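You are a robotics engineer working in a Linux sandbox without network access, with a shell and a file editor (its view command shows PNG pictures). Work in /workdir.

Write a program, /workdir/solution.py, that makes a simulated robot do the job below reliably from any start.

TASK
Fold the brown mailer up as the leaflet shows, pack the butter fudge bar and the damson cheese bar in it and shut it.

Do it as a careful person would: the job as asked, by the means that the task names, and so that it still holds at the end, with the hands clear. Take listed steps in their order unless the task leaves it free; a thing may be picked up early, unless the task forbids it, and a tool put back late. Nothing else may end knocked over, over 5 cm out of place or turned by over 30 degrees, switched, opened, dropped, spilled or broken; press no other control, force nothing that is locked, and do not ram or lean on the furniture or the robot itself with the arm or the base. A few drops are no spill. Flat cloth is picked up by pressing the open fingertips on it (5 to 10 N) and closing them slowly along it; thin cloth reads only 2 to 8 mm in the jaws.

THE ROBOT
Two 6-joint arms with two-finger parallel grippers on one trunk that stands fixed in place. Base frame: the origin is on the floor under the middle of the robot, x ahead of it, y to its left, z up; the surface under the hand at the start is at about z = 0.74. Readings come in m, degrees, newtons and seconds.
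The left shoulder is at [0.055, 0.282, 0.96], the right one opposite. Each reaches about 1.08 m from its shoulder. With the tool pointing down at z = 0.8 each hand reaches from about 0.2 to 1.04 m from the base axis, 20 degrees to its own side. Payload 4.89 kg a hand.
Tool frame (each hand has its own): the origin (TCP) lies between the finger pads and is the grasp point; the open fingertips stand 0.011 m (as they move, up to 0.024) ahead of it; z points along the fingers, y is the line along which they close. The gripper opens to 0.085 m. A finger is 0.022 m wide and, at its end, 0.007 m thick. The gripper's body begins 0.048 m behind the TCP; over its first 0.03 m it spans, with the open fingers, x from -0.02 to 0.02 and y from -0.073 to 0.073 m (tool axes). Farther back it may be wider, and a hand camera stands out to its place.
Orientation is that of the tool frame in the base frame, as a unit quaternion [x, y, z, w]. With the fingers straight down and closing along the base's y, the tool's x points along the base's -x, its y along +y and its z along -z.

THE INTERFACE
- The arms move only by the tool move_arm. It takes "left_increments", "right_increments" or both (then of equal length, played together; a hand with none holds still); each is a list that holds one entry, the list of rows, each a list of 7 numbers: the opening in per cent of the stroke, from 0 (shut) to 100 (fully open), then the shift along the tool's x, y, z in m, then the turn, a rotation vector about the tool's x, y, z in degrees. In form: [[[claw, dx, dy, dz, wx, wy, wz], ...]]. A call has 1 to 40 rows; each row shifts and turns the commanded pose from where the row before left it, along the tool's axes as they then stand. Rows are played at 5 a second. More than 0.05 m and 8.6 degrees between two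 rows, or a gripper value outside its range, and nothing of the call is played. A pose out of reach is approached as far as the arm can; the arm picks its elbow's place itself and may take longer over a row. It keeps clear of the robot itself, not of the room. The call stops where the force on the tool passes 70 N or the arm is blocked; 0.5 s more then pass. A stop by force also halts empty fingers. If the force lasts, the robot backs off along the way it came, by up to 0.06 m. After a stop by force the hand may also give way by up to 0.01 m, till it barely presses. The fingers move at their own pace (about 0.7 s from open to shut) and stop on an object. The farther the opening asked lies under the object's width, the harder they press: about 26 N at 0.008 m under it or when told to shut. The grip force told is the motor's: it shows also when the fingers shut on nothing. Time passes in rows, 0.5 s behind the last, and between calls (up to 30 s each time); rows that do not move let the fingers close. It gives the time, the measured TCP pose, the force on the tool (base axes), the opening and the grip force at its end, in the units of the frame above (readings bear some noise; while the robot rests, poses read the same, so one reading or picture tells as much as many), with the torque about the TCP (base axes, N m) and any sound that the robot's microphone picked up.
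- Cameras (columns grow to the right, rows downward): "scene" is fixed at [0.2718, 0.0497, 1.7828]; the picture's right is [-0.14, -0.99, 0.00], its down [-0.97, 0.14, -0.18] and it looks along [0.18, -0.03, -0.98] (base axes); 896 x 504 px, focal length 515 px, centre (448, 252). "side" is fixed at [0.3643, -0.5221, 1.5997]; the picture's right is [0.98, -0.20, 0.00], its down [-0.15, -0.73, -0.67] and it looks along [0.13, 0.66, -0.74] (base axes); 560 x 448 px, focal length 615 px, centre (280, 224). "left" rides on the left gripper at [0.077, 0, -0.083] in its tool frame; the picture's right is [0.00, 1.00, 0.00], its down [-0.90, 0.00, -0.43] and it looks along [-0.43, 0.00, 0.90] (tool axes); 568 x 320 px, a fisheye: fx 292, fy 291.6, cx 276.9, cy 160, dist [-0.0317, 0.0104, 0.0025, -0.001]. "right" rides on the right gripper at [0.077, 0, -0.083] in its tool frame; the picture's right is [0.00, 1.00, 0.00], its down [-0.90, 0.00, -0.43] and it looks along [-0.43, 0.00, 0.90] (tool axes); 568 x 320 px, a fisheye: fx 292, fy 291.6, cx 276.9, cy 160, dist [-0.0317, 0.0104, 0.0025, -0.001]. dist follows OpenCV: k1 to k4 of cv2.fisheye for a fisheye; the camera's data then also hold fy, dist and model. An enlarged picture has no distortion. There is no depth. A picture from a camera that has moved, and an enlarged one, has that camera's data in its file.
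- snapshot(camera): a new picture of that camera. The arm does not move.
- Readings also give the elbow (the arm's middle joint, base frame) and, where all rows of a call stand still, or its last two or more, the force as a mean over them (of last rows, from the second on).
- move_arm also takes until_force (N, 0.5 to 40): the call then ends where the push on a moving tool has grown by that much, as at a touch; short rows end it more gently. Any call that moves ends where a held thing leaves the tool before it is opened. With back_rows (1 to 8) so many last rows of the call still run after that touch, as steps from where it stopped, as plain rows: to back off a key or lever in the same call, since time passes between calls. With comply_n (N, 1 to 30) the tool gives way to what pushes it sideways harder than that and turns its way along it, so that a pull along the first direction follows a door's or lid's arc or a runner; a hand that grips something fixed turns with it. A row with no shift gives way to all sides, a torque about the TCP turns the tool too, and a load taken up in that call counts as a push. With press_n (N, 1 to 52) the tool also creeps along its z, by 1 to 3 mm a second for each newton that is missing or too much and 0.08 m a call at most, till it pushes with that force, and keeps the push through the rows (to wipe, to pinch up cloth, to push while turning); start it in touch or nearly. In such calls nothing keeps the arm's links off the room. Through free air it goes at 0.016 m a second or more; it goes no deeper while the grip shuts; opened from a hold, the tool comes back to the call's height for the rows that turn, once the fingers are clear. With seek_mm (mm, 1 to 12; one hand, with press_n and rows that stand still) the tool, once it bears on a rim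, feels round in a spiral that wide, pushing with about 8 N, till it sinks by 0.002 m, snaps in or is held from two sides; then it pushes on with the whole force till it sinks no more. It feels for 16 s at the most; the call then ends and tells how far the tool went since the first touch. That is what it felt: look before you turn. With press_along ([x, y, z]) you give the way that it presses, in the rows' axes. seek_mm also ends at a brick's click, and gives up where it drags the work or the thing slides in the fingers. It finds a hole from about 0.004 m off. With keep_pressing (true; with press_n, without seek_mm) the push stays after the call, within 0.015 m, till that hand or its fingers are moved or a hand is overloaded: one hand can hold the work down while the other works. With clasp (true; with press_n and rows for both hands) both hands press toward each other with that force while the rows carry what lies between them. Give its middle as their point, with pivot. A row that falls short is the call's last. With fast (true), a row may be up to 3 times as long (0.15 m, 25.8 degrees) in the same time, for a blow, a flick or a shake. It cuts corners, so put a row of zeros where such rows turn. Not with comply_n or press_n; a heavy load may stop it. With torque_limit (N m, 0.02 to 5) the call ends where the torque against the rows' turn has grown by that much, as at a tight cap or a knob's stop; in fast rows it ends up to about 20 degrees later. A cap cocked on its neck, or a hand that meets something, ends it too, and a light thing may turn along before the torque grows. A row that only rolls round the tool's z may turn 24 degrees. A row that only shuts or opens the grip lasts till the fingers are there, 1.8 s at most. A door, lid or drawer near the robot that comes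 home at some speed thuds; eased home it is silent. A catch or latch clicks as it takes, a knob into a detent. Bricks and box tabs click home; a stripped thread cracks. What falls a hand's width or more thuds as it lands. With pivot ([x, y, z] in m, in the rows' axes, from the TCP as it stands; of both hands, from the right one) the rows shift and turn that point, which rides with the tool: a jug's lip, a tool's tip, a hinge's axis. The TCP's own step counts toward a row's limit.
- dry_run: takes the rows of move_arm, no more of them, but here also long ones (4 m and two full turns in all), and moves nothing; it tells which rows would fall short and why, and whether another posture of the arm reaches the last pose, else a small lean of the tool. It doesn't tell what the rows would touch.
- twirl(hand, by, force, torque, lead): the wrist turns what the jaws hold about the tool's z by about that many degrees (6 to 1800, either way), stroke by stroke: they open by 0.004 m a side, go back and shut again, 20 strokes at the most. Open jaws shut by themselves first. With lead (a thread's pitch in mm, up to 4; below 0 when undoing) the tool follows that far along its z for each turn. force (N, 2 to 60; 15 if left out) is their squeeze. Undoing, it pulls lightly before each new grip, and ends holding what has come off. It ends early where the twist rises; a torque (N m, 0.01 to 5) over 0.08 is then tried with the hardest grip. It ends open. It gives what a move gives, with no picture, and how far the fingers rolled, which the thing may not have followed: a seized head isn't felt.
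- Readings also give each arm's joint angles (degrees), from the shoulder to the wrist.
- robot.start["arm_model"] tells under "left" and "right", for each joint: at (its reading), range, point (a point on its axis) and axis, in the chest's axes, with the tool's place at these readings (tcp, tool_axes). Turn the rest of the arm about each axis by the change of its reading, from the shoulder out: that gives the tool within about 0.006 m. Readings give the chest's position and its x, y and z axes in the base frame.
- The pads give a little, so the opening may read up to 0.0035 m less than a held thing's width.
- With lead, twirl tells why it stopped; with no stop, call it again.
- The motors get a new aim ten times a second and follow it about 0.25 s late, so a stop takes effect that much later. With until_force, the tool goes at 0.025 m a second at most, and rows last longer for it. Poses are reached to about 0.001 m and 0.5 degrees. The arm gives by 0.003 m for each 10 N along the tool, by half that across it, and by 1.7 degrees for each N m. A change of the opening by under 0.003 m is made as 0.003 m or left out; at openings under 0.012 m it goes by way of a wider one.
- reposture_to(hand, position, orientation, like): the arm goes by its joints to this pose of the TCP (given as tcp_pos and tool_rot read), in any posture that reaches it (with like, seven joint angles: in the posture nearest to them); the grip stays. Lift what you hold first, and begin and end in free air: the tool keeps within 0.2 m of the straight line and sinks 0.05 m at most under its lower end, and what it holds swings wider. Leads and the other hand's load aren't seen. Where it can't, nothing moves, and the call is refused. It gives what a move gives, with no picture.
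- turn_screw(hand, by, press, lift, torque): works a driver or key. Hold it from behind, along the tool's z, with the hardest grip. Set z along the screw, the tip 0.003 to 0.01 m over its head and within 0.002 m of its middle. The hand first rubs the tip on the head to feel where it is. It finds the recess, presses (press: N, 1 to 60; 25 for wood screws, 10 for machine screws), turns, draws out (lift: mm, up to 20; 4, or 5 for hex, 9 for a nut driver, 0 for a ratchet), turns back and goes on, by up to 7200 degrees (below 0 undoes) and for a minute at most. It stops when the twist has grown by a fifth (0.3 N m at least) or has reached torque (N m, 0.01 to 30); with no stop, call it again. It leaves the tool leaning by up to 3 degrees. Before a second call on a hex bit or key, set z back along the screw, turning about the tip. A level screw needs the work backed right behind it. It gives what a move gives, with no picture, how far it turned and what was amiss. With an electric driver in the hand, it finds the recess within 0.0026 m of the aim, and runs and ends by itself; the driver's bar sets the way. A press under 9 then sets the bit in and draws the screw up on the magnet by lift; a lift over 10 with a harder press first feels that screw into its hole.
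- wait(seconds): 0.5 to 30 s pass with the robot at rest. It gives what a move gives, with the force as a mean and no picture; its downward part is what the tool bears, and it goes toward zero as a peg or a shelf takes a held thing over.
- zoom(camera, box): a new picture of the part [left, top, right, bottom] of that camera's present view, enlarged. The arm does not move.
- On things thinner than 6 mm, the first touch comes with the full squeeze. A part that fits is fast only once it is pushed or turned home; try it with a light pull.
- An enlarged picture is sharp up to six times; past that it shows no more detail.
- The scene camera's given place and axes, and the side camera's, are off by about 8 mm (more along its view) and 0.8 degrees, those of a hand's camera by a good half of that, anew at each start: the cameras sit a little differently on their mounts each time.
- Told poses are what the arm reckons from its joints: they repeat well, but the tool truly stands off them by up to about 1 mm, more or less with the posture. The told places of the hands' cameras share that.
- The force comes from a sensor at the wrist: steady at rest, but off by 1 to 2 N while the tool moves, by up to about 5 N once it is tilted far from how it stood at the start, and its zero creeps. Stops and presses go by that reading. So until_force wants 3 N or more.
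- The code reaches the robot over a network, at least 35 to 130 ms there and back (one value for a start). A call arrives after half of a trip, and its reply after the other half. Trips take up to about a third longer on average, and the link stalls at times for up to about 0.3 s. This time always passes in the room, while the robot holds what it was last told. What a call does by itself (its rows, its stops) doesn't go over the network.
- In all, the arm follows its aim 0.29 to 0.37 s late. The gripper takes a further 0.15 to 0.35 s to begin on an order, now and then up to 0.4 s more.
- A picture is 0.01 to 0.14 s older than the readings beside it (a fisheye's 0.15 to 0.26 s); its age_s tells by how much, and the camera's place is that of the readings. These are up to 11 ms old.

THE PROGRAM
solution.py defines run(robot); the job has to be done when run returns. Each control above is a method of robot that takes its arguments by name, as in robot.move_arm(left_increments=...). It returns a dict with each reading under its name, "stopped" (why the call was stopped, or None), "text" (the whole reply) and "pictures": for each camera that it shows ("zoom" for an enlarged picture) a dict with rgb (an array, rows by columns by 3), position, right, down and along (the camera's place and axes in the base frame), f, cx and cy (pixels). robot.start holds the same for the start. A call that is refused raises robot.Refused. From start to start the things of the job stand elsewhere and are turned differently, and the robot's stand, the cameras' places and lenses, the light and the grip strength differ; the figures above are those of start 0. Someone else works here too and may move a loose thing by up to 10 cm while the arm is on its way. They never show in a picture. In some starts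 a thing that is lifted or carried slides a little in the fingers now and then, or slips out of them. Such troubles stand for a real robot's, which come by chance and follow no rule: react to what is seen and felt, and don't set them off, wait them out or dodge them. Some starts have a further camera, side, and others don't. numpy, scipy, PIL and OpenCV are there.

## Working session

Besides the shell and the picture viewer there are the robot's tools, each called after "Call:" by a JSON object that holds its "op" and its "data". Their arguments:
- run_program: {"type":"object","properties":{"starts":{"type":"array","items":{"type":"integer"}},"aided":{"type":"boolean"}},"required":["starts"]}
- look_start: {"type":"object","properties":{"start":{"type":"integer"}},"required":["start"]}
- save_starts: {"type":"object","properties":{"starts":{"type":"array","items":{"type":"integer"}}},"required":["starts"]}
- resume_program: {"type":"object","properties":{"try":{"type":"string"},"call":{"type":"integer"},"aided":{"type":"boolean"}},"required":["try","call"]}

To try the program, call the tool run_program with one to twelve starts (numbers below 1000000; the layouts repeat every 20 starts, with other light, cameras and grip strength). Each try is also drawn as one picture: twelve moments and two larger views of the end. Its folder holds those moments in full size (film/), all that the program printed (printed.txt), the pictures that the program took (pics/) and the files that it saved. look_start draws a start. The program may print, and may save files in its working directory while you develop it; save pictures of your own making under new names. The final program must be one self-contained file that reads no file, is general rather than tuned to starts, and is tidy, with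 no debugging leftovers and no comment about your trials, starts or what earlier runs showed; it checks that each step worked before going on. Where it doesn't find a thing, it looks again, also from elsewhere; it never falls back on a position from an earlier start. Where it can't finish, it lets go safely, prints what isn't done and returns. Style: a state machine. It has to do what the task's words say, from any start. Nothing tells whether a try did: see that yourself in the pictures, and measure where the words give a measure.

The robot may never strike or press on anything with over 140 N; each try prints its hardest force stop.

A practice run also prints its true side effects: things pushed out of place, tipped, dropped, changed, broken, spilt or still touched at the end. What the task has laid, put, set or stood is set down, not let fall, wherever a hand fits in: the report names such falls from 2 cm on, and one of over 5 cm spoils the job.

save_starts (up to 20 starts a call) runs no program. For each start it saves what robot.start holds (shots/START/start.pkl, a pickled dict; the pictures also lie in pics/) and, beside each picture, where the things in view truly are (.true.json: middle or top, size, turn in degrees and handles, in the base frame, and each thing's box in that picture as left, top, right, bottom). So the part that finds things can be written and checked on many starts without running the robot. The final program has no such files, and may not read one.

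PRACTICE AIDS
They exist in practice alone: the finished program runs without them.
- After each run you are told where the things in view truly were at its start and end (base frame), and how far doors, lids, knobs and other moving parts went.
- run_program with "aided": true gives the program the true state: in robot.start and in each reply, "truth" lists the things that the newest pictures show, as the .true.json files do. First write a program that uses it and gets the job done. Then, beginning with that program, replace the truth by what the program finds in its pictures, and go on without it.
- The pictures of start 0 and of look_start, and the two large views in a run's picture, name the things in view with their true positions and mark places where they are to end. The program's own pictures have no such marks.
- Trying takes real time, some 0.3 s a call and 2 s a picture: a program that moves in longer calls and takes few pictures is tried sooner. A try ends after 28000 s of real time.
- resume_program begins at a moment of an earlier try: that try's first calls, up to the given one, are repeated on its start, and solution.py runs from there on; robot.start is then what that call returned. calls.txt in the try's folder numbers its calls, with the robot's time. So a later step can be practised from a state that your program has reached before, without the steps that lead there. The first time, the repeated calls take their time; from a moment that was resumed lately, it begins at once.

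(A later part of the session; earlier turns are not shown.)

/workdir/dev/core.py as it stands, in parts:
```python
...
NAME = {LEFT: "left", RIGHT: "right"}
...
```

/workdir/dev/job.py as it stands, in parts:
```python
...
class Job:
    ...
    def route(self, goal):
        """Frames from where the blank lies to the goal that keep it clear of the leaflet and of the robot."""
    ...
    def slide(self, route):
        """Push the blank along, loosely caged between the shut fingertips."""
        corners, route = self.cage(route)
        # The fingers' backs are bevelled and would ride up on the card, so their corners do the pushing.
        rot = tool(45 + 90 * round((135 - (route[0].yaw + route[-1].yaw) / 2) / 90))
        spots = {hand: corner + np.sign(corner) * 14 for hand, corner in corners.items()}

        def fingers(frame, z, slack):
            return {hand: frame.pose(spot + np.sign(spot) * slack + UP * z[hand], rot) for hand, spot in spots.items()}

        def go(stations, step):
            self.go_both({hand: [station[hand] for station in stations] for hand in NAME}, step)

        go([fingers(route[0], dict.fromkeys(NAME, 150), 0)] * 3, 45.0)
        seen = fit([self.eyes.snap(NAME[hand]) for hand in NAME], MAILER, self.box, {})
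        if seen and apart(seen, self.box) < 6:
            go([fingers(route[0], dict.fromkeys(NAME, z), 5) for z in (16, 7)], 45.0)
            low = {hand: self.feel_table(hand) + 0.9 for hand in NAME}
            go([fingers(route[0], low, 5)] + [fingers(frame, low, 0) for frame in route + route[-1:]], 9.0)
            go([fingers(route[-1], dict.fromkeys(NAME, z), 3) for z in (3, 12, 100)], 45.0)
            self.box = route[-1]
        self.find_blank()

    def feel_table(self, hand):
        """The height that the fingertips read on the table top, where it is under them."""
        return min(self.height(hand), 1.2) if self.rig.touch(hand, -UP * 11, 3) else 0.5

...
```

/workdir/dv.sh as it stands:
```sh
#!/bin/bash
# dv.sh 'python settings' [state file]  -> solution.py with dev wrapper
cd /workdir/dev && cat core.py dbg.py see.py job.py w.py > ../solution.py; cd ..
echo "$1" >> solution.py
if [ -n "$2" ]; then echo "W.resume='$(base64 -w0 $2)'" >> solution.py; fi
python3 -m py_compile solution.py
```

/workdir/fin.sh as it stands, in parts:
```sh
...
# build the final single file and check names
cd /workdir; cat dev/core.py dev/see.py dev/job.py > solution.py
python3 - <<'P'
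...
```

```bash
cd /workdir; cat dev/see.py; cat dev/w.py; cat dev/dbg.py; cat sm.sh seg.sh
```

```text
# ---------------------------------------------------------------- the things of the job

Panel = collections.namedtuple("Panel", "parent out hinge outline")
FRONT, BACK = -1, 1


class Shape:
    """Flat panels on hinges, kept as points along their rims.

    A panel turns up about the line that lies `hinge` from the origin in the direction `out`.
    The colour shows within `border` of the outline.
    """

    def __init__(self, panels, thickness, colour, border=np.inf):
        self.panels, self.thickness, self.colour, self.border = panels, thickness, colour, border
        rim, along, owner = [], [], []
        for index, panel in enumerate(panels.values()):
            corners = np.array([(u, v, thickness / 2) for u, v in panel.outline])
            for first, second in zip(corners, np.roll(corners, -1, axis=0)):
                length = norm(second - first)
                for share in np.linspace(0, 1, int(length / 4) + 1, endpoint=False):
                    rim.append(first + share * (second - first))
                    along.append((second - first) / length)
                    owner.append(index)
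        self.rim, self.along, self.owner = np.array(rim), np.array(along), np.array(owner)

    def place(self, frame, angles):
        """The rim points in the room, the rim's direction there and the step from there to the upper face."""
        moves = {None: (frame.axes, frame.origin)}
        for name, panel in self.panels.items():
            rot, shift = moves[panel.parent]
            out = np.array([*panel.out, 0.0])
            pivot = out * panel.hinge + UP * self.thickness / 2
            own = turn(np.array([out[1], -out[0], 0.0]) * angles.get(name, 0.0))
            moves[name] = (rot @ own, shift + rot @ (pivot - own @ pivot))
        rots = np.array([moves[name][0] for name in self.panels])[self.owner]
        shifts = np.array([moves[name][1] for name in self.panels])[self.owner]
        points = np.einsum("nij,nj->ni", rots, self.rim) + shifts
        return points, np.einsum("nij,nj->ni", rots, self.along), rots[:, :, 2] * self.thickness / 2

    def footprint(self, points, size):
        """A picture of the panels, from the pixels of their rim points (one array for each face)."""
        mask = np.zeros(size, np.uint8)
        for index in range(len(self.panels)):
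            pixels = np.concatenate([face[self.owner == index] for face in points])
            hull = cv2.convexHull(np.round(np.clip(pixels, -3000, 3000) * 16).astype(np.int32))
            cv2.fillConvexPoly(mask, hull, 1, shift=4)
        return mask


def mirrored(half):
    return half + [(-u, v) for u, v in reversed(half)]


def mailer_shape():
    """The panels of the blank, as it lies flat."""
    panels = {
        "base": Panel(None, (0, 1), 0, mirrored([(93, -59), (93, 59)])),
        "front": Panel("base", (0, -1), 59, mirrored([(90.5, -59), (90.5, -126), (11, -126)])),
        "back": Panel("base", (0, 1), 59, mirrored([(90.5, 59), (90.5, 126)])),
        "lid": Panel("back", (0, 1), 126.2, mirrored([(82.7, 126), (82.7, 241)])),
        "tuck": Panel("lid", (0, 1), 240.8, mirrored([(77.7, 241), (77.7, 280), (75, 291), (66, 300), (55, 303)])),
    }
    ear = [(90, 62.5), (141.5, 62.5), (145, 66), (145, 109), (120, 122.5), (90, 124.5)]
    wing = [(82, 129.5), (91, 131), (101, 135), (112, 142.5), (122, 152), (131, 163.5), (140, 178), (140, 215),
            (82, 235)]
    inner = [(167, 56.5), (232.5, 53.5), (232.5, 42.5), (235.5, 41.5), (235.5, 20.5), (232.5, 19.5)]
    inner += [(u, -v) for u, v in reversed(inner)]
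    for side in NAME:
        for name, parent, hinge, outline in (
                (("ear", side, FRONT), "front", 90, [(u, -v) for u, v in ear]),
                (("ear", side, BACK), "back", 90, ear),
                (("wing", side), "lid", 82, wing),
                (("outer", side), "base", 93.2, [(93, -60.5), (160.3, -60.5), (160.3, 60.5), (93, 60.5)]),
                (("top", side), ("outer", side), 160.3, [(160.3, -57), (167, -57), (167, 57), (160.3, 57)]),
                (("inner", side), ("top", side), 167.1, inner)):
            panels[name] = Panel(parent, (side, 0), hinge, [(side * u, v) for u, v in outline])
    return Shape(panels, 3.0, "card")


def bar_shape(length, width, colour):
    """A bar as it shows: its rounded edges make it look a little smaller than it is."""
    outline = mirrored([(length / 2, -width / 2), (length / 2, width / 2)])
    return Shape({"bar": Panel(None, (0, 1), 0, outline)}, 20.0, colour, border=9.0)


# `hand` packs the bar and lets it down at `u` in the box.
Bar = collections.namedtuple("Bar", "name width shape hand u")
MAILER = mailer_shape()
FUDGE = Bar("butter fudge bar", 48.0, bar_shape(98, 46.5, "yellow"), LEFT, -15)
DAMSON = Bar("damson cheese bar", 46.0, bar_shape(83, 44.5, "purple"), RIGHT, 17)


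# ---------------------------------------------------------------- seeing

TRUNK = 165.0  # how far ahead the robot's own body needs room
CELL = 4.0  # size of a cell in the map of the table
MAP_CORNER = np.array([100.0, -800.0])
MAP_SIZE = (400, 260)
MAP_CELLS = np.dstack(np.meshgrid(np.arange(MAP_SIZE[1]), np.arange(MAP_SIZE[0]))) * CELL + MAP_CORNER
ALL_ROUND = np.arange(-180, 180, 4)  # the turns at which the flat blank is sought


def cells(points):
    """Column and row in the map of the table; columns run along x, rows along y."""
    return (np.asarray(points)[..., :2] - MAP_CORNER) / CELL


def sample(image, pixels):
    """The image's values at these columns and rows; zero outside it."""
    pixels = np.asarray(pixels, np.float32)
    flat = pixels.reshape(pixels.shape[0], -1, 2)
    values = cv2.remap(image.astype(np.float32), flat[..., 0], flat[..., 1], cv2.INTER_LINEAR, borderValue=0)
    return values.reshape(pixels.shape[:-1])


# Rim points matched to a picture: which, on which face, the pixels found and the directions searched.
Match = collections.namedtuple("Match", "index face pixel outward")


class View:
    """One picture, sorted by colour.

    `mount`, shared between the pictures of a camera, is its error of place and of axes and the bias of its edges.
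    """

    def __init__(self, picture, mount, tint=None):
        self.lens, self.mount = picture, mount
        self.position = np.array(picture["position"], float) * 1000
        self.axes = np.column_stack([picture["right"], picture["down"], picture["along"]])
        rgb = cv2.GaussianBlur(np.asarray(picture["rgb"], np.float32), (0, 0), 0.7) + 4
        self.size = rgb.shape[:2]
        tone = np.log(np.dstack([rgb[..., 0] / rgb[..., 1], rgb[..., 1] / rgb[..., 2], rgb[..., 1]]))
        self.tint = self.table_tint(tone, tint)
        red, yellow, light = np.moveaxis(tone - self.tint, 2, 0)
        self.warmth = rgb[..., 0] - rgb[..., 1] * np.exp(self.tint[0])
        warm = (red > 0.19) & (red < 0.48)
        self.colours = {
            "table": (abs(red) < 0.11) & (abs(yellow) < 0.11) & (light > -1.3) & (rgb[..., 0] < 245),
            "floor": (red > 0.47) & (abs(yellow - 0.02) < 0.13),
            "card": warm & (yellow > 0.02) & (yellow < 0.26) & (light > -1.4),
            "yellow": warm & (yellow > 0.19) & (light > -0.7),
            "purple": (red > 0.35) & (yellow < -0.2),
        }

    @staticmethod
    def table_tint(tone, known):
        """The colour of the green table top in this picture: other colours are told by how they differ from it."""
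        tone = tone[::3, ::3].reshape(-1, 3)
        tint = known
        if tint is None:
            red, yellow, light = tone.T
            tint = np.median(tone[(yellow - red > 0.2) & (yellow > 0.08) & (red < 0.12) & (light > 4)], axis=0)
        near = tone[np.abs(tone - tint)[:, :2].max(axis=1) < 0.08]
        return np.median(near, axis=0) if len(near) > 0.05 * len(tone) else tint

    def eye(self):
        return self.position + self.axes @ self.mount[:3]

    def project(self, points):
        """The columns and rows at which these points of the room show."""
        x, y, z = np.moveaxis((points - self.eye()) @ self.axes @ turn(self.mount[3:6]), -1, 0)
        scale = 1 / np.maximum(z, 1.0)
        if self.lens.get("model") == "fisheye":
            radius = np.hypot(x, y) + 1e-9
            angle = np.arctan2(radius, z)
            bend = sum(k * np.minimum(angle, 1.3) ** (2 * n + 2) for n, k in enumerate(self.lens["dist"]))
            scale = angle * (1 + bend) / radius
        return np.stack([self.lens["cx"] + self.lens["f"] * x * scale,
                         self.lens["cy"] + self.lens.get("fy", self.lens["f"]) * y * scale], axis=-1)

    def from_above(self, colour, height=0.0):
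        """Where this colour shows on a map of the level at that height over the table."""
        level = np.dstack([MAP_CELLS, np.full(MAP_SIZE, TABLE + height)])
        return sample(self.colours[colour], self.project(level))

    def misfit(self, shape, frame, angles):
        """How many pixels show the table or the floor inside the shape's outline, or its colour outside."""
        points, _, half = shape.place(frame, angles)
        mask = shape.footprint([self.project(points + half), self.project(points - half)], self.size) > 0
        ground = self.colours["table"] | self.colours["floor"]
        return np.count_nonzero(mask & ground) + np.count_nonzero(~mask & self.colours[shape.colour])

    def moved_since(self, earlier):
        """Whether the table shows where an earlier picture from the same place had card."""
        bared = (earlier.colours["card"] & self.colours["table"]).astype(np.uint8)
        return np.count_nonzero(cv2.erode(bared, np.ones((3, 3), np.uint8))) > 30

    def edges(self, shape, frame, angles, reach):
        """Match the shape's outline to the nearest step from its colour to the table's."""
        points, along, half = shape.place(frame, angles)
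        upper, lower = self.project(points + half), self.project(points - half)
        mask = shape.footprint([upper, lower], self.size)
        across = (self.project(points + along) - self.project(points))[:, ::-1] * (1, -1)
        across /= np.linalg.norm(across, axis=1, keepdims=True) + 1e-9
        index, outward = np.tile(np.arange(len(points)), 2), np.concatenate([across, -across])
        face = np.where(np.sum((upper - lower)[index] * outward, axis=1) > 0, 1.0, -1.0)
        start = np.where(face[:, None] > 0, upper[index], lower[index])
        steps = np.arange(-reach - 2.5, reach + 3, 0.5)
        line = start[:, None] + steps[:, None] * outward[:, None]
        covered = sample(mask, start[:, None] + np.array([2.0, 4.0, 6.0])[:, None] * outward[:, None]).max(axis=1)
        warmth = sample(self.warmth, line)
        over, beyond = warmth[:, 5:-5] - warmth[:, :-10] / 2, warmth[:, 6:-4] - warmth[:, :-10] / 2
        step = ((over >= 0) & (beyond < 0) & (sample(self.colours[shape.colour], line)[:, :-10] > 0.5)
                & (sample(self.colours["table"], line)[:, 10:] > 0.5))
        offsets = np.where(step, steps[5:-5] + 0.5 * over / np.maximum(over - beyond, 1e-6), np.inf)
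        offset = offsets[np.arange(len(index)), np.abs(offsets).argmin(axis=1)]
        keep = np.isfinite(offset) & (covered < 0.5)
        return Match(index[keep], face[keep], start[keep] + offset[keep, None] * outward[keep], outward[keep])

    def gaps(self, points, half, match):
        """By how many pixels the matched rim points lie outside the edges found."""
        pixels = self.project(points[match.index] + match.face[:, None] * half[match.index])
        return np.sum((pixels - match.pixel) * match.outward, axis=1) - self.mount[6]


def search(views, shape, angles, yaws, near=None, radius=np.inf):
    """Where on the table the shape's outline fits the pictures best, and how well (1 at best)."""
    height = shape.thickness
    own = np.array([view.from_above(shape.colour, height) for view in views])
    table = np.array([view.from_above("table", height) for view in views])
    evidence = (own - table).sum(axis=0) / np.maximum((own + table).sum(axis=0), min(len(views), 2))
    centre = near.origin[:2] if near else np.array([500.0, 0.0])
    allowed = np.linalg.norm(MAP_CELLS - centre, axis=2) < radius
    eye, best = views[0].eye(), (-np.inf, None)
    for yaw in yaws:
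        points = shape.place(Frame(*centre, yaw), angles)[0]
        scale = (eye[2] - TABLE - shape.thickness / 2) / np.maximum(eye[2] - points[:, 2:], 100)
        spots = (eye[:2] + (points[:, :2] - eye[:2]) * scale - centre) / CELL
        half = int(min(np.abs(spots).max(), 120)) + 5
        inside = shape.footprint([spots + half], (2 * half + 1,) * 2).astype(np.float32)
        band = cv2.dilate(inside, np.ones((7, 7), np.uint8)) - inside
        inside *= ndimage.distance_transform_edt(inside) * CELL < shape.border
        filled, framed = (cv2.filter2D(evidence, -1, kernel / abs(kernel.sum()), borderType=cv2.BORDER_CONSTANT)
                          for kernel in (inside, -band))
        score = np.where(allowed, np.sqrt(np.maximum(filled, 0) * np.maximum(framed, 0)), -1)
        row, column = np.unravel_index(score.argmax(), MAP_SIZE)
        if score[row, column] > best[0]:
            best = (float(score[row, column]), Frame(*MAP_CELLS[row, column], yaw))
    return best[1], best[0]


def find_bar(bar, views, near=None, radius=np.inf):
    """Roughly where the pictures show a bar, or None."""
    guess, score = search(views, bar.shape, {}, np.arange(-90, 90, 6), near, radius)
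    return guess if score > 0.35 else None


def fit(views, shape, frame, angles, loose=(), mounts=(), reaches=(14, 7, 3)):
    """Move the frame till the shape's outline lies on the edges in the pictures.

    The angles of the `loose` panels may give a little, and so may the `mounts`, listed as (mount, spread).
    Gives the frame, or None where too few edges agree to fix it.
    """
    loose = list(loose)
    values = np.concatenate([frame.origin[:2], [frame.yaw], [angles.get(name, 0.0) for name in loose],
                             *(mount for mount, _ in mounts)])
    spread = np.concatenate([[50, 50, 20], np.full(len(loose), 5), *(spread for _, spread in mounts)])
    prior = values.copy()

    def placed(values):
        for number, (mount, _) in enumerate(mounts):
            mount[:] = values[3 + len(loose):].reshape(len(mounts), -1)[number]
        return Frame(*values[:3], frame.origin[2]), {**angles, **dict(zip(loose, values[3:]))}

    def gaps(values):
        points, _, half = shape.place(*placed(values))
        return np.concatenate([view.gaps(points, half, match) for view, match in zip(views, matches)])

    def errors(values):
        gap = gaps(values)
        return np.concatenate([0.5 * gap / (1 + (gap * 4 / reach) ** 2) ** 0.35, (values - prior) / spread])

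    for reach in reaches:
        matches = [view.edges(shape, *placed(values), reach) for view in views]
        if sum(len(match.index) for match in matches) < 15:
            return None
        result = optimize.least_squares(errors, values, x_scale=spread, max_nfev=15)
        values = result.x
    doubt = np.sqrt(np.diag(np.linalg.inv(result.jac.T @ result.jac)))
    if doubt[:3].max() > 3 or np.mean(np.abs(gaps(values)) < 1.5) < 0.6:
        return None
    return placed(values)[0]


class Eyes:
    """Takes pictures and keeps what has been learnt about each camera."""

    def __init__(self, rig):
        self.rig = rig
        self.mounts = {camera: np.zeros(7) for camera in ("scene", "left", "right")}
        self.tints, self.latest = {}, {}

    def view(self, camera, picture):
        view = View(picture, self.mounts[camera], self.tints.get(camera))
        self.tints.setdefault(camera, view.tint)
        return view

    def snap(self, camera):
        """A picture of how things stand since the last move."""
        reply, view = self.latest.get(camera, (None, None))
        if reply is not self.rig.reply:
            view = self.view(camera, self.rig.robot.snapshot(camera=camera)["pictures"][camera])
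            self.latest[camera] = (self.rig.reply, view)
        return view

    def calibrate(self, views, frame):
        """Correct the cameras' mounts on the flat blank, seen from several sides."""
        mounts = []
        for camera, mount in self.mounts.items():
            mount[:] = 0
            mounts.append((mount, np.repeat((8, 0.6, 1) if camera == "scene" else (4, 0.35, 1), (3, 3, 1))))
        return fit(views, MAILER, frame, {}, mounts=mounts, reaches=(18, 18, 12, 7, 4, 3))


class Table:
    """The table's near edge and the room on its top."""

    def __init__(self, views, things):
        votes = sum(view.from_above("table") > 0.5 for view in views)
        green = cv2.morphologyEx((votes >= 2).astype(np.uint8), cv2.MORPH_OPEN, np.ones((3, 3), np.uint8))
        labels = ndimage.label(green)[0]
        spots = np.argwhere((labels > 0) & (np.bincount(labels.ravel())[labels] > 300))[:, ::-1]
        if not len(spots):
            raise Failed("the table top is not in view")
        top = cv2.fillConvexPoly(np.zeros(MAP_SIZE, np.uint8), cv2.convexHull(spots.astype(np.int32)), 1)
        rows = np.flatnonzero(top.any(axis=1) & (np.abs(MAP_CELLS[:, 0, 1]) < 300))
        if len(rows) < 10:
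            raise Failed("the table's edge is not in view")
        self.line = np.polyfit(MAP_CELLS[rows, 0, 1], MAP_CELLS[rows, top[rows].argmax(axis=1), 0] - CELL / 2, 1)
        loose = sum(self.cover(shape, frame, 8) for shape, frame in things) > 0
        depth = MAP_CELLS[..., 0] - self.edge(MAP_CELLS[..., 1])
        taken = ((votes == 0) & ~loose & (depth > 150)).astype(np.uint8)
        taken = (cv2.morphologyEx(taken, cv2.MORPH_OPEN, np.ones((9, 9), np.uint8)) > 0) | (MAP_CELLS[..., 0] < TRUNK)
        self.room = ndimage.distance_transform_edt(~taken) * CELL - CELL / 2
        self.inland = ndimage.distance_transform_edt(top) * CELL

    @staticmethod
    def cover(shape, frame, margin=0.0):
        """The cells of the map that lie under the flat shape or within the margin round it."""
        mask = shape.footprint([cells(shape.place(frame, {})[0])], MAP_SIZE)
        return ndimage.distance_transform_edt(mask == 0) * CELL <= margin

    def edge(self, y):
        """How far ahead the table's near edge lies."""
        return np.polyval(self.line, y)

    def clearance(self, points):
        """The least distance from these points to anything that must not be touched."""
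        return float(sample(self.room, cells(np.atleast_2d(points))).min())

# ---- dev wrapper: logs vision against truth, saves the job at each state, can stop or resume
import pickle as _pk, base64 as _b64, zlib as _zl, time as _tm
import builtins as _bi
def print(*a,**k):
    with open('log.txt','a') as f: _bi.print(*a,file=f,**k)
class W: stop=None; resume=None; first=None; calls=0; last={}; edit=None; moves=False
class _Proxy:
    def __init__(s,r): s._r=r; s.start=r.start; s.Refused=r.Refused; truth(r.start)
    def __getattr__(s,n):
        f=getattr(s._r,n)
        def call(*a,**k):
            r=f(*a,**k); W.calls+=1; T=truth(r); W.last.update({n:(W.calls,t) for n,t in T.items()}); return r
        return call
def _tname(n):
    S={-1:'left',1:'right'}
    if isinstance(n,str): return {'front':'front wall','back':'back wall','lid':'lid','tuck':'tuck flap'}[n]
    return S[n[1]]+' '+{'ear':('front ear' if n[-1]<0 else 'back ear'),'wing':'lid wing','outer':'outer wall','top':'wall top','inner':'inner wall'}[n[0]]
def _err(f,name='brown mailer',half=False):
    if name not in W.last or f is None: return '?' if f else 'None'
    c,t=W.last[name]; e=Frame(t['centre'][0]*1000,t['centre'][1]*1000,t['yaw']); d=e.local(f.origin); a=wrap(f.yaw-e.yaw)
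    if half: a=wrap(2*a)/2
    return f"{d[0]:.1f},{d[1]:.1f},{a:.1f}"+('' if W.calls-c<4 else f'(old{W.calls-c})')
_fit=fit
def fit(views,shape,frame,angles,*a,**k):
    r=_fit(views,shape,frame,angles,*a,**k)
    n='brown mailer' if shape is MAILER else FUDGE.name if shape is FUDGE.shape else DAMSON.name
    print(f"  fit#{W.calls} {n[0]} n{len(views)} moved {apart(r,frame) if r else -1:.1f} err {_err(r,n,shape is not MAILER)}")
    if r and shape is MAILER: Dbg.B=r
    return r
_gauge=Job.gauge
def gauge(s,name,*a,**k):
    r=_gauge(s,name,*a,**k); c,t=W.last.get(_tname(name),(0,{}))
    print(f"  gauge {name} {r:.0f} true {t.get('now','?')}"+('' if W.calls-c<4 else f'(old{W.calls-c})')); return r
Job.gauge=gauge
_ss=Job.side_state
def side_state(s,side,states):
    r=_ss(s,side,states); g=[W.last.get(_tname((p,side)),(0,{})) for p in('outer','top','inner')]
    print(f"  side {side} {r[0]:.0f}/{r[1]}/{r[2]} true "+'/'.join(f"{t.get('now',-1):.0f}"+('' if W.calls-c<4 else 'old') for c,t in g)); return r
Job.side_state=side_state
_sib=Job.shows_in_box
def sib(s,bar):
    hand=bar.hand; r=_sib(s,bar); view=s.eyes.snap(NAME[hand])
    level = np.dstack([*np.meshgrid(np.arange(-80, 81, 2), np.arange(-40, 55, 2)), np.full((48, 81), 23)])
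    print(f"  inbox#{W.calls}",r,[int(4*sample(view.colours[c], view.project(s.box.world(level))).sum()) for c in('yellow','purple')]); return r
Job.shows_in_box=sib
_ms=View.moved_since
def ms(s,e):
    r=_ms(s,e); n=np.count_nonzero(cv2.erode((e.colours["card"]&s.colours["table"]).astype(np.uint8),np.ones((3,3),np.uint8)))
    if n>5: print('  bared',n)
    return r
View.moved_since=ms
def _dump(job,name):
    d={k:v for k,v in job.__dict__.items() if k not in('rig','eyes','bars','table','box','holder')}
    fr=lambda f:None if f is None else (*f.origin[:2],f.yaw,f.origin[2])
    d.update(_box=fr(job.box),_bars={b.name:fr(f) for b,f in job.bars.items()},_holder=job.holder and (job.holder[0],tuple(job.holder[1])),_mounts=job.eyes.mounts,_tints=job.eyes.tints,
      _table=job.table and {k:(np.round(v).astype(np.int16) if getattr(v,'ndim',0)==2 else v) for k,v in job.table.__dict__.items()},_aim={h:tuple(p) for h,p in job.rig.aim.items()},_calls=W.calls,_name=name)
    open(f"state_{W.calls:04d}_{name.replace(' ','_')}.pk",'wb').write(_zl.compress(_pk.dumps(d)))
def _load(job,blob):
    d=_pk.loads(_zl.decompress(_b64.b64decode(blob)))
    job.__dict__.update({k:v for k,v in d.items() if k[0]!='_'})
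    job.box=Dbg.B=Frame(*d['_box']); job.bars={b:Frame(*d['_bars'][b.name]) for b in (FUDGE,DAMSON) if b.name in d['_bars']}
    job.holder=d['_holder'] and (d['_holder'][0],next(h for h in globals().values() if isinstance(h,Hold) and h[:2]==d['_holder'][1][:2]))
    for k,v in d['_mounts'].items(): job.eyes.mounts[k][:]=v
    job.eyes.tints=d['_tints']; job.table=Table.__new__(Table); job.table.__dict__.update({k:(v.astype(float)) for k,v in d['_table'].items()})
    job.rig.aim={h:Pose(*p) for h,p in d['_aim'].items()}; W.calls=d['_calls']; return d['_name']
_init=Job.__init__
def _mk(name,state):
    def act(job,*a):
        if name==W.stop: raise SystemExit
        print(f"== {name} try{job.attempt} call {W.calls} t={job.rig.reply['time']:.0f} cpu={_tm.process_time()-W.cpu:.0f}"); _dump(job,name)
        r=state.action(job,*a)
        if name=='survey':
            print('  mounts',{k:np.round(v,2).tolist() for k,v in job.eyes.mounts.items()}); print('  edge',job.table.line[0].round(3),job.table.line[1].round(),'bars',[_err(f,b.name,True) for b,f in job.bars.items()])
        if name in('survey','lay out'): print('  box',job.box.origin[:2],round(job.box.yaw,1),'unease',round(job.unease(job.box),2),'clear',round(job.table.clearance(MAILER.place(job.box,{})[0])))
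        return r
    return state._replace(action=act)
for _n in STATES: STATES[_n]=_mk(_n,STATES[_n])
_run=run
def run(robot):
    W.cpu=_tm.process_time(); Dbg.quiet=not W.moves
    if W.resume:
        def init(job,r):
            _init(job,r); n=_load(job,W.resume); STATES['survey']=State('resume',lambda j:W.edit and W.edit(j),(),W.first or n)
        Job.__init__=init
    try: _run(_Proxy(robot))
    except SystemExit: print('stopped at',W.stop,'call',W.calls)

# ---- dev logging
np.set_printoptions(precision=1, suppress=True, linewidth=200)
class Dbg: skip=('@',); B=None; n=0; T={}; quiet=False; verbose=False; P={}
def truth(r):
    for t in r.get('truth',[]): Dbg.T[t['name'].replace('brown mailer ','')]=t
    return {t['name'].replace('brown mailer ',''):t for t in r.get('truth',[])}
def short(r):
    T=truth(r); B=Dbg.B
    ab=lambda n:''.join(w[0] for w in n.split()).upper()
    o=' '.join(ab(n)+f"{t['now']:.0f}" for n,t in sorted(T.items()) if 'now' in t and abs(t['now'])>1.5 and not ab(n).endswith(Dbg.skip))
    if 'brown mailer' in T and B:
        t=T['brown mailer']; c=B.local(np.array(t['centre'])*1000); o+=f" @{c[0]:.0f},{c[1]:.0f},{c[2]:.0f} y{wrap(t['yaw']-B.yaw):.0f}"+(f" t{t['tilt']}" if t['tilt'] else '')
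    for n in ('butter fudge bar','damson cheese bar'):
        if n in T and B:
            c=B.local(np.array(T[n]['centre'])*1000)
            if abs(c[0])<100: o+=f" {n[0]}({c[0]:.0f},{c[1]:.0f},{c[2]:.0f} y{wrap(2*(T[n]['yaw']-B.yaw-90))/2:.0f})"
    return o
_move=Rig.move
def _logged(s,paths,*a,**k):
    want={h:p[-1] for h,p in paths.items()}
    st=_move(s,paths,*a,**k); B=Dbg.B; f=lambda v:','.join(f'{x:.0f}' for x in v); Dbg.n+=1
    if B is None or (Dbg.quiet and not (st and not k.get('until_force'))): return st
    o=f"{s.reply['time']:.0f}s"
    for h in NAME:
        if h not in paths: o+=f' [{NAME[h][0]}F{s.force(h)[2]:.0f}]' if norm(s.force(h))>3 else ''; continue
        m=s.measured(h); e=B.axes.T@(m.pos-s.aim[h].pos); F=B.axes.T@s.force(h)
        o+=f" {NAME[h][0]}({f(B.local(s.tip(h)))})"+(f" e{f(e)}" if norm(e)>1.6 else '')+(' F'+','.join(f'{x:.1f}' for x in F) if norm(F)>1.3 else '')+(f" o{m.gap:.0f}" if m.gap>1 else '')
    if Dbg.verbose or (st and not k.get('until_force')) or (not st and any(w in s.reply['text'] for w in('reach','short','measured one'))): print('   TEXT',' / '.join(l for l in s.reply['text'].split('\n') if not l.startswith(('left_','right_','time','chest')))[:700])
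    if st: o+=' STOP '+('touch' if 'as much as was asked' in st or st=='touch' else st[:150])
    snd=[l for l in s.reply.get('text','').split('\n') if 'sound' in l.lower() or 'heard' in l.lower()]
    print(o,'|',short(s.reply),*snd,' '.join(f'{k}={v:.0f}' for k,v in s.reply.get('hits',{}).items() if not('_pad' in k and 'table' not in k and k.count('_pad')==1 and v<25)))
    return st
Rig.move=_logged
def peek(rig,name=None,uvz=(0,0,40),cam='scene',w=110):
    if not hasattr(rig.robot,'zoom'): return
    if cam not in Dbg.P: Dbg.P.update(rig.robot.snapshot(camera=cam)['pictures'])
    P=Dbg.P[cam]; d=Dbg.B.world(uvz)/1000-P['position']; x=P['cx']+P['f']*(d@P['right'])/(d@P['along']); y=P['cy']+P['f']*(d@P['down'])/(d@P['along'])
    H,W=P['rgb'].shape[:2]; h=w*H/W
    r=rig.robot.zoom(camera=cam,box=[int(max(0,x-w)),int(max(0,y-h)),int(min(W,x+w)),int(min(H,y+h))])
    print('  peek',name,short(r)); return r
def true_frame(r=None):
    if r is not None: truth(r)
    t=Dbg.T['brown mailer']; yaw=t['yaw']
    Dbg.B=Frame(t['centre'][0]*1000,t['centre'][1]*1000,yaw); return Dbg.B
#!/bin/bash
# compact per-state summary of a run
cd /workdir; n=${1:-$(ls runs | tail -1 | cut -d_ -f1)}; date
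for d in runs/${n}_start${2:-*}; do echo "#### $d"; grep -vE '^[0-9]+s |mounts|TEXT|^Not done' $d/log.txt | sed -E "s/ try0//; s/ call ([0-9]+) t=[0-9]+ cpu=[0-9]+/ #\1/; s/  fit#[0-9]+ (.) n[0-9] moved [-0-9.]+ err/ \1/; s/  gauge / /; s/ true /|/; s/[(']//g; s/, /,/g; s/\)//g" | cut -c1-170 | tr '\n' ';' | sed 's/;Could/\n  COULD/g; s/==//g'; echo; done
#!/bin/bash
# seg.sh 031_start13 'raise front try0' [width] : log lines of one state
awk -v s="== $2" 'index($0,"== ")==1{p=index($0,s)==1} p' /workdir/runs/$1/log.txt | sed -E 's/TEXT.*allow a turn[^\/]*\/[^\/]*\//TEXT/; s/\(the readings.*measured one//' | cut -c1-${3:-170}
```

```bash
cd /workdir; ls runs | tail -20; cat runs/039_start200/log.txt | cut -c1-200 | head -120
```

```text
035_start13
035_start14
035_start15
035_start19
035_start3
035_start4
035_start8
038_start200
038_start202
038_start205
038_start206
038_start207
038_start209
038_start212
038_start213
038_start214
038_start216
038_start217
038_start218
039_start200
== survey try0 call 0 t=0 cpu=0
  fit#10 b n7 moved 6.9 err -1.0,-0.3,-0.5
  mounts {'scene': [-3.7, 2.31, -14.27, 0.05, -0.47, -0.28, 0.19], 'left': [5.18, -2.9, -2.15, 0.37, 0.34, 0.53, 0.25], 'right': [5.71, 5.32, 0.47, -0.1, 0.36, 0.64, 0.25]}
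  edge 0.0 230.0 bars ['1.7,-7.0,4.0', '-2.2,-2.0,0.0']
  box [356.3 -66.2] -67.5 unease 15.16 clear 31
== lay out try0 call 10 t=10 cpu=3
17s r(221,98,140) o81 |  @1,0,1 y0 
  fit#12 d n1 moved 2.0 err -1.5,-0.3,-0.1
19s r(220,100,46) o80 |  @1,0,1 y0 
  fit#14 d n1 moved 1.0 err -0.6,-0.1,-0.1
20s r(221,101,32) F0.7,1.1,0.0 o80 |  @1,0,1 y0 
22s r(221,101,8) o80 |  @1,0,1 y0 
24s r(221,101,8) o46 |  @1,0,1 y0 
25s r(221,101,23) F0.1,0.8,-1.4 o46 |  @1,0,1 y0 
27s r(280,127,19) o46 |  @1,0,1 y0 
29s r(279,126,7) F-0.7,1.1,0.8 o46 STOP touch |  @1,0,1 y0 
31s r(279,126,10) o54 |  @1,0,1 y0 
32s r(279,126,60) o54 |  @1,0,1 y0 
34s r(279,126,140) o81 |  @1,0,1 y0 
  fit#24 d n1 moved 0.2 err -1.5,0.1,-0.1
37s l(-159,74,150) r(158,-74,150) |  @1,0,1 y0 
  fit#27 b n2 moved 0.4 err -0.8,0.0,-0.4
39s l(-165,79,6) r(164,-80,7) |  @1,0,1 y0 
40s l(-165,79,0) STOP touch |  @1,0,1 y0 
42s r(164,-81,0) STOP touch |  @1,0,1 y0 
47s l(-130,199,1) r(107,-60,3) e0,-0,2 F3.2,-0.3,7.1 |  @-11,29,2 y-9 
48s l(-132,203,100) r(107,-64,100) |  @-11,28,2 y-9 
53s l(-201,201,215) o85 r(214,30,215) o85 |  @-11,28,2 y-9 
  fit#35 b n2 moved 2.6 err 0.0,-0.6,-0.4
59s l(-159,-75,149) r(159,74,149) F-0.3,1.3,0.5 |  @-0,1,2 y0 
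  fit#38 b n2 moved 0.3 err -0.3,-0.4,-0.4
60s l(-163,-80,6) r(164,79,6) F-1.0,0.9,-0.2 |  @0,0,2 y0 
62s l(-164,-80,0) STOP touch |  @0,0,2 y0 
64s r(164,79,0) F-0.4,0.1,1.7 STOP touch |  @0,0,2 y0 
   TEXT left joints allow a turn about the tool's z of: [160.0, -180.0] / right joints allow a turn about the tool's z of: [120.0, -230.0] / stops so far: 1, the hardest at 73 N / stopped in row 14 (l
67s l(-175,-13,3) F0.8,-1.3,3.9 r(166,76,2) STOP stopped in row 14 (left hand): the force on the tool passed its limit at 73 N (the readings are from after the stop); the commanded pose is now the me 
Could not lay the blank out: the hands were stopped: stopped in row 14 (left hand): the force on the tool passed its limit at 73 N (the readings are from after the stop); the commanded pose is now the
71s l(-175,-12,93) o14 |  @-2,14,2 y-5 
73s l(-175,-12,250) o14 |  @-2,14,2 y-5 
76s r(165,75,92) o14 |  @-2,14,2 y-5 
78s r(165,75,250) F-0.8,0.9,0.6 o14 |  @-2,14,2 y-5 
== lay out try1 call 46 t=78 cpu=5
82s l(-215,116,215) o85 r(222,11,215) o85 |  @-2,14,2 y-5 
  fit#49 b n2 moved 5.1 err -0.9,-1.0,-0.5
88s l(-159,-74,150) r(159,74,151) F-1.4,0.9,-0.2 |  @1,1,2 y1 
  fit#52 b n2 moved 0.6 err -1.4,-0.8,-0.5
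90s l(-163,-79,6) r(165,79,7) |  @1,1,2 y0 
91s l(-163,-79,0) STOP touch |  @1,1,2 y0 
93s r(164,79,1) F-0.6,0.7,1.3 STOP touch |  @1,1,2 y0 
96s l(-174,-23,1) r(163,77,1) F-0.5,1.2,0.2 |  @-5,24,2 y-10 
98s l(-177,-26,100) r(166,80,100) |  @-5,24,2 y-10 
102s l(-221,110,215) o85 r(224,44,215) F-1.0,1.1,0.2 o85 |  @-5,24,2 y-10 
  fit#60 b n2 moved 4.2 err -0.3,-0.3,0.2
  box [412.7 -29.7] -90.8 unease 0.67 clear 42
stopped at raise front call 60
```

```bash
cd /workdir; cp dev/job.py dev/job_v1.py; python3 - <<'P'
s=open('dev/job.py').read()
s=s.replace("low = {hand: self.feel_table(hand) + 0.9 for hand in NAME}","low = {hand: self.feel_table(hand) - 0.5 for hand in NAME}")
s=s.replace("for frame in route + route[-1:]], 9.0)","for frame in route + route[-1:]], 5.0)")
open('dev/job.py','w').write(s)
P
./dv.sh "W.moves=True;W.stop='raise front'"
```

```text
(no output)
```

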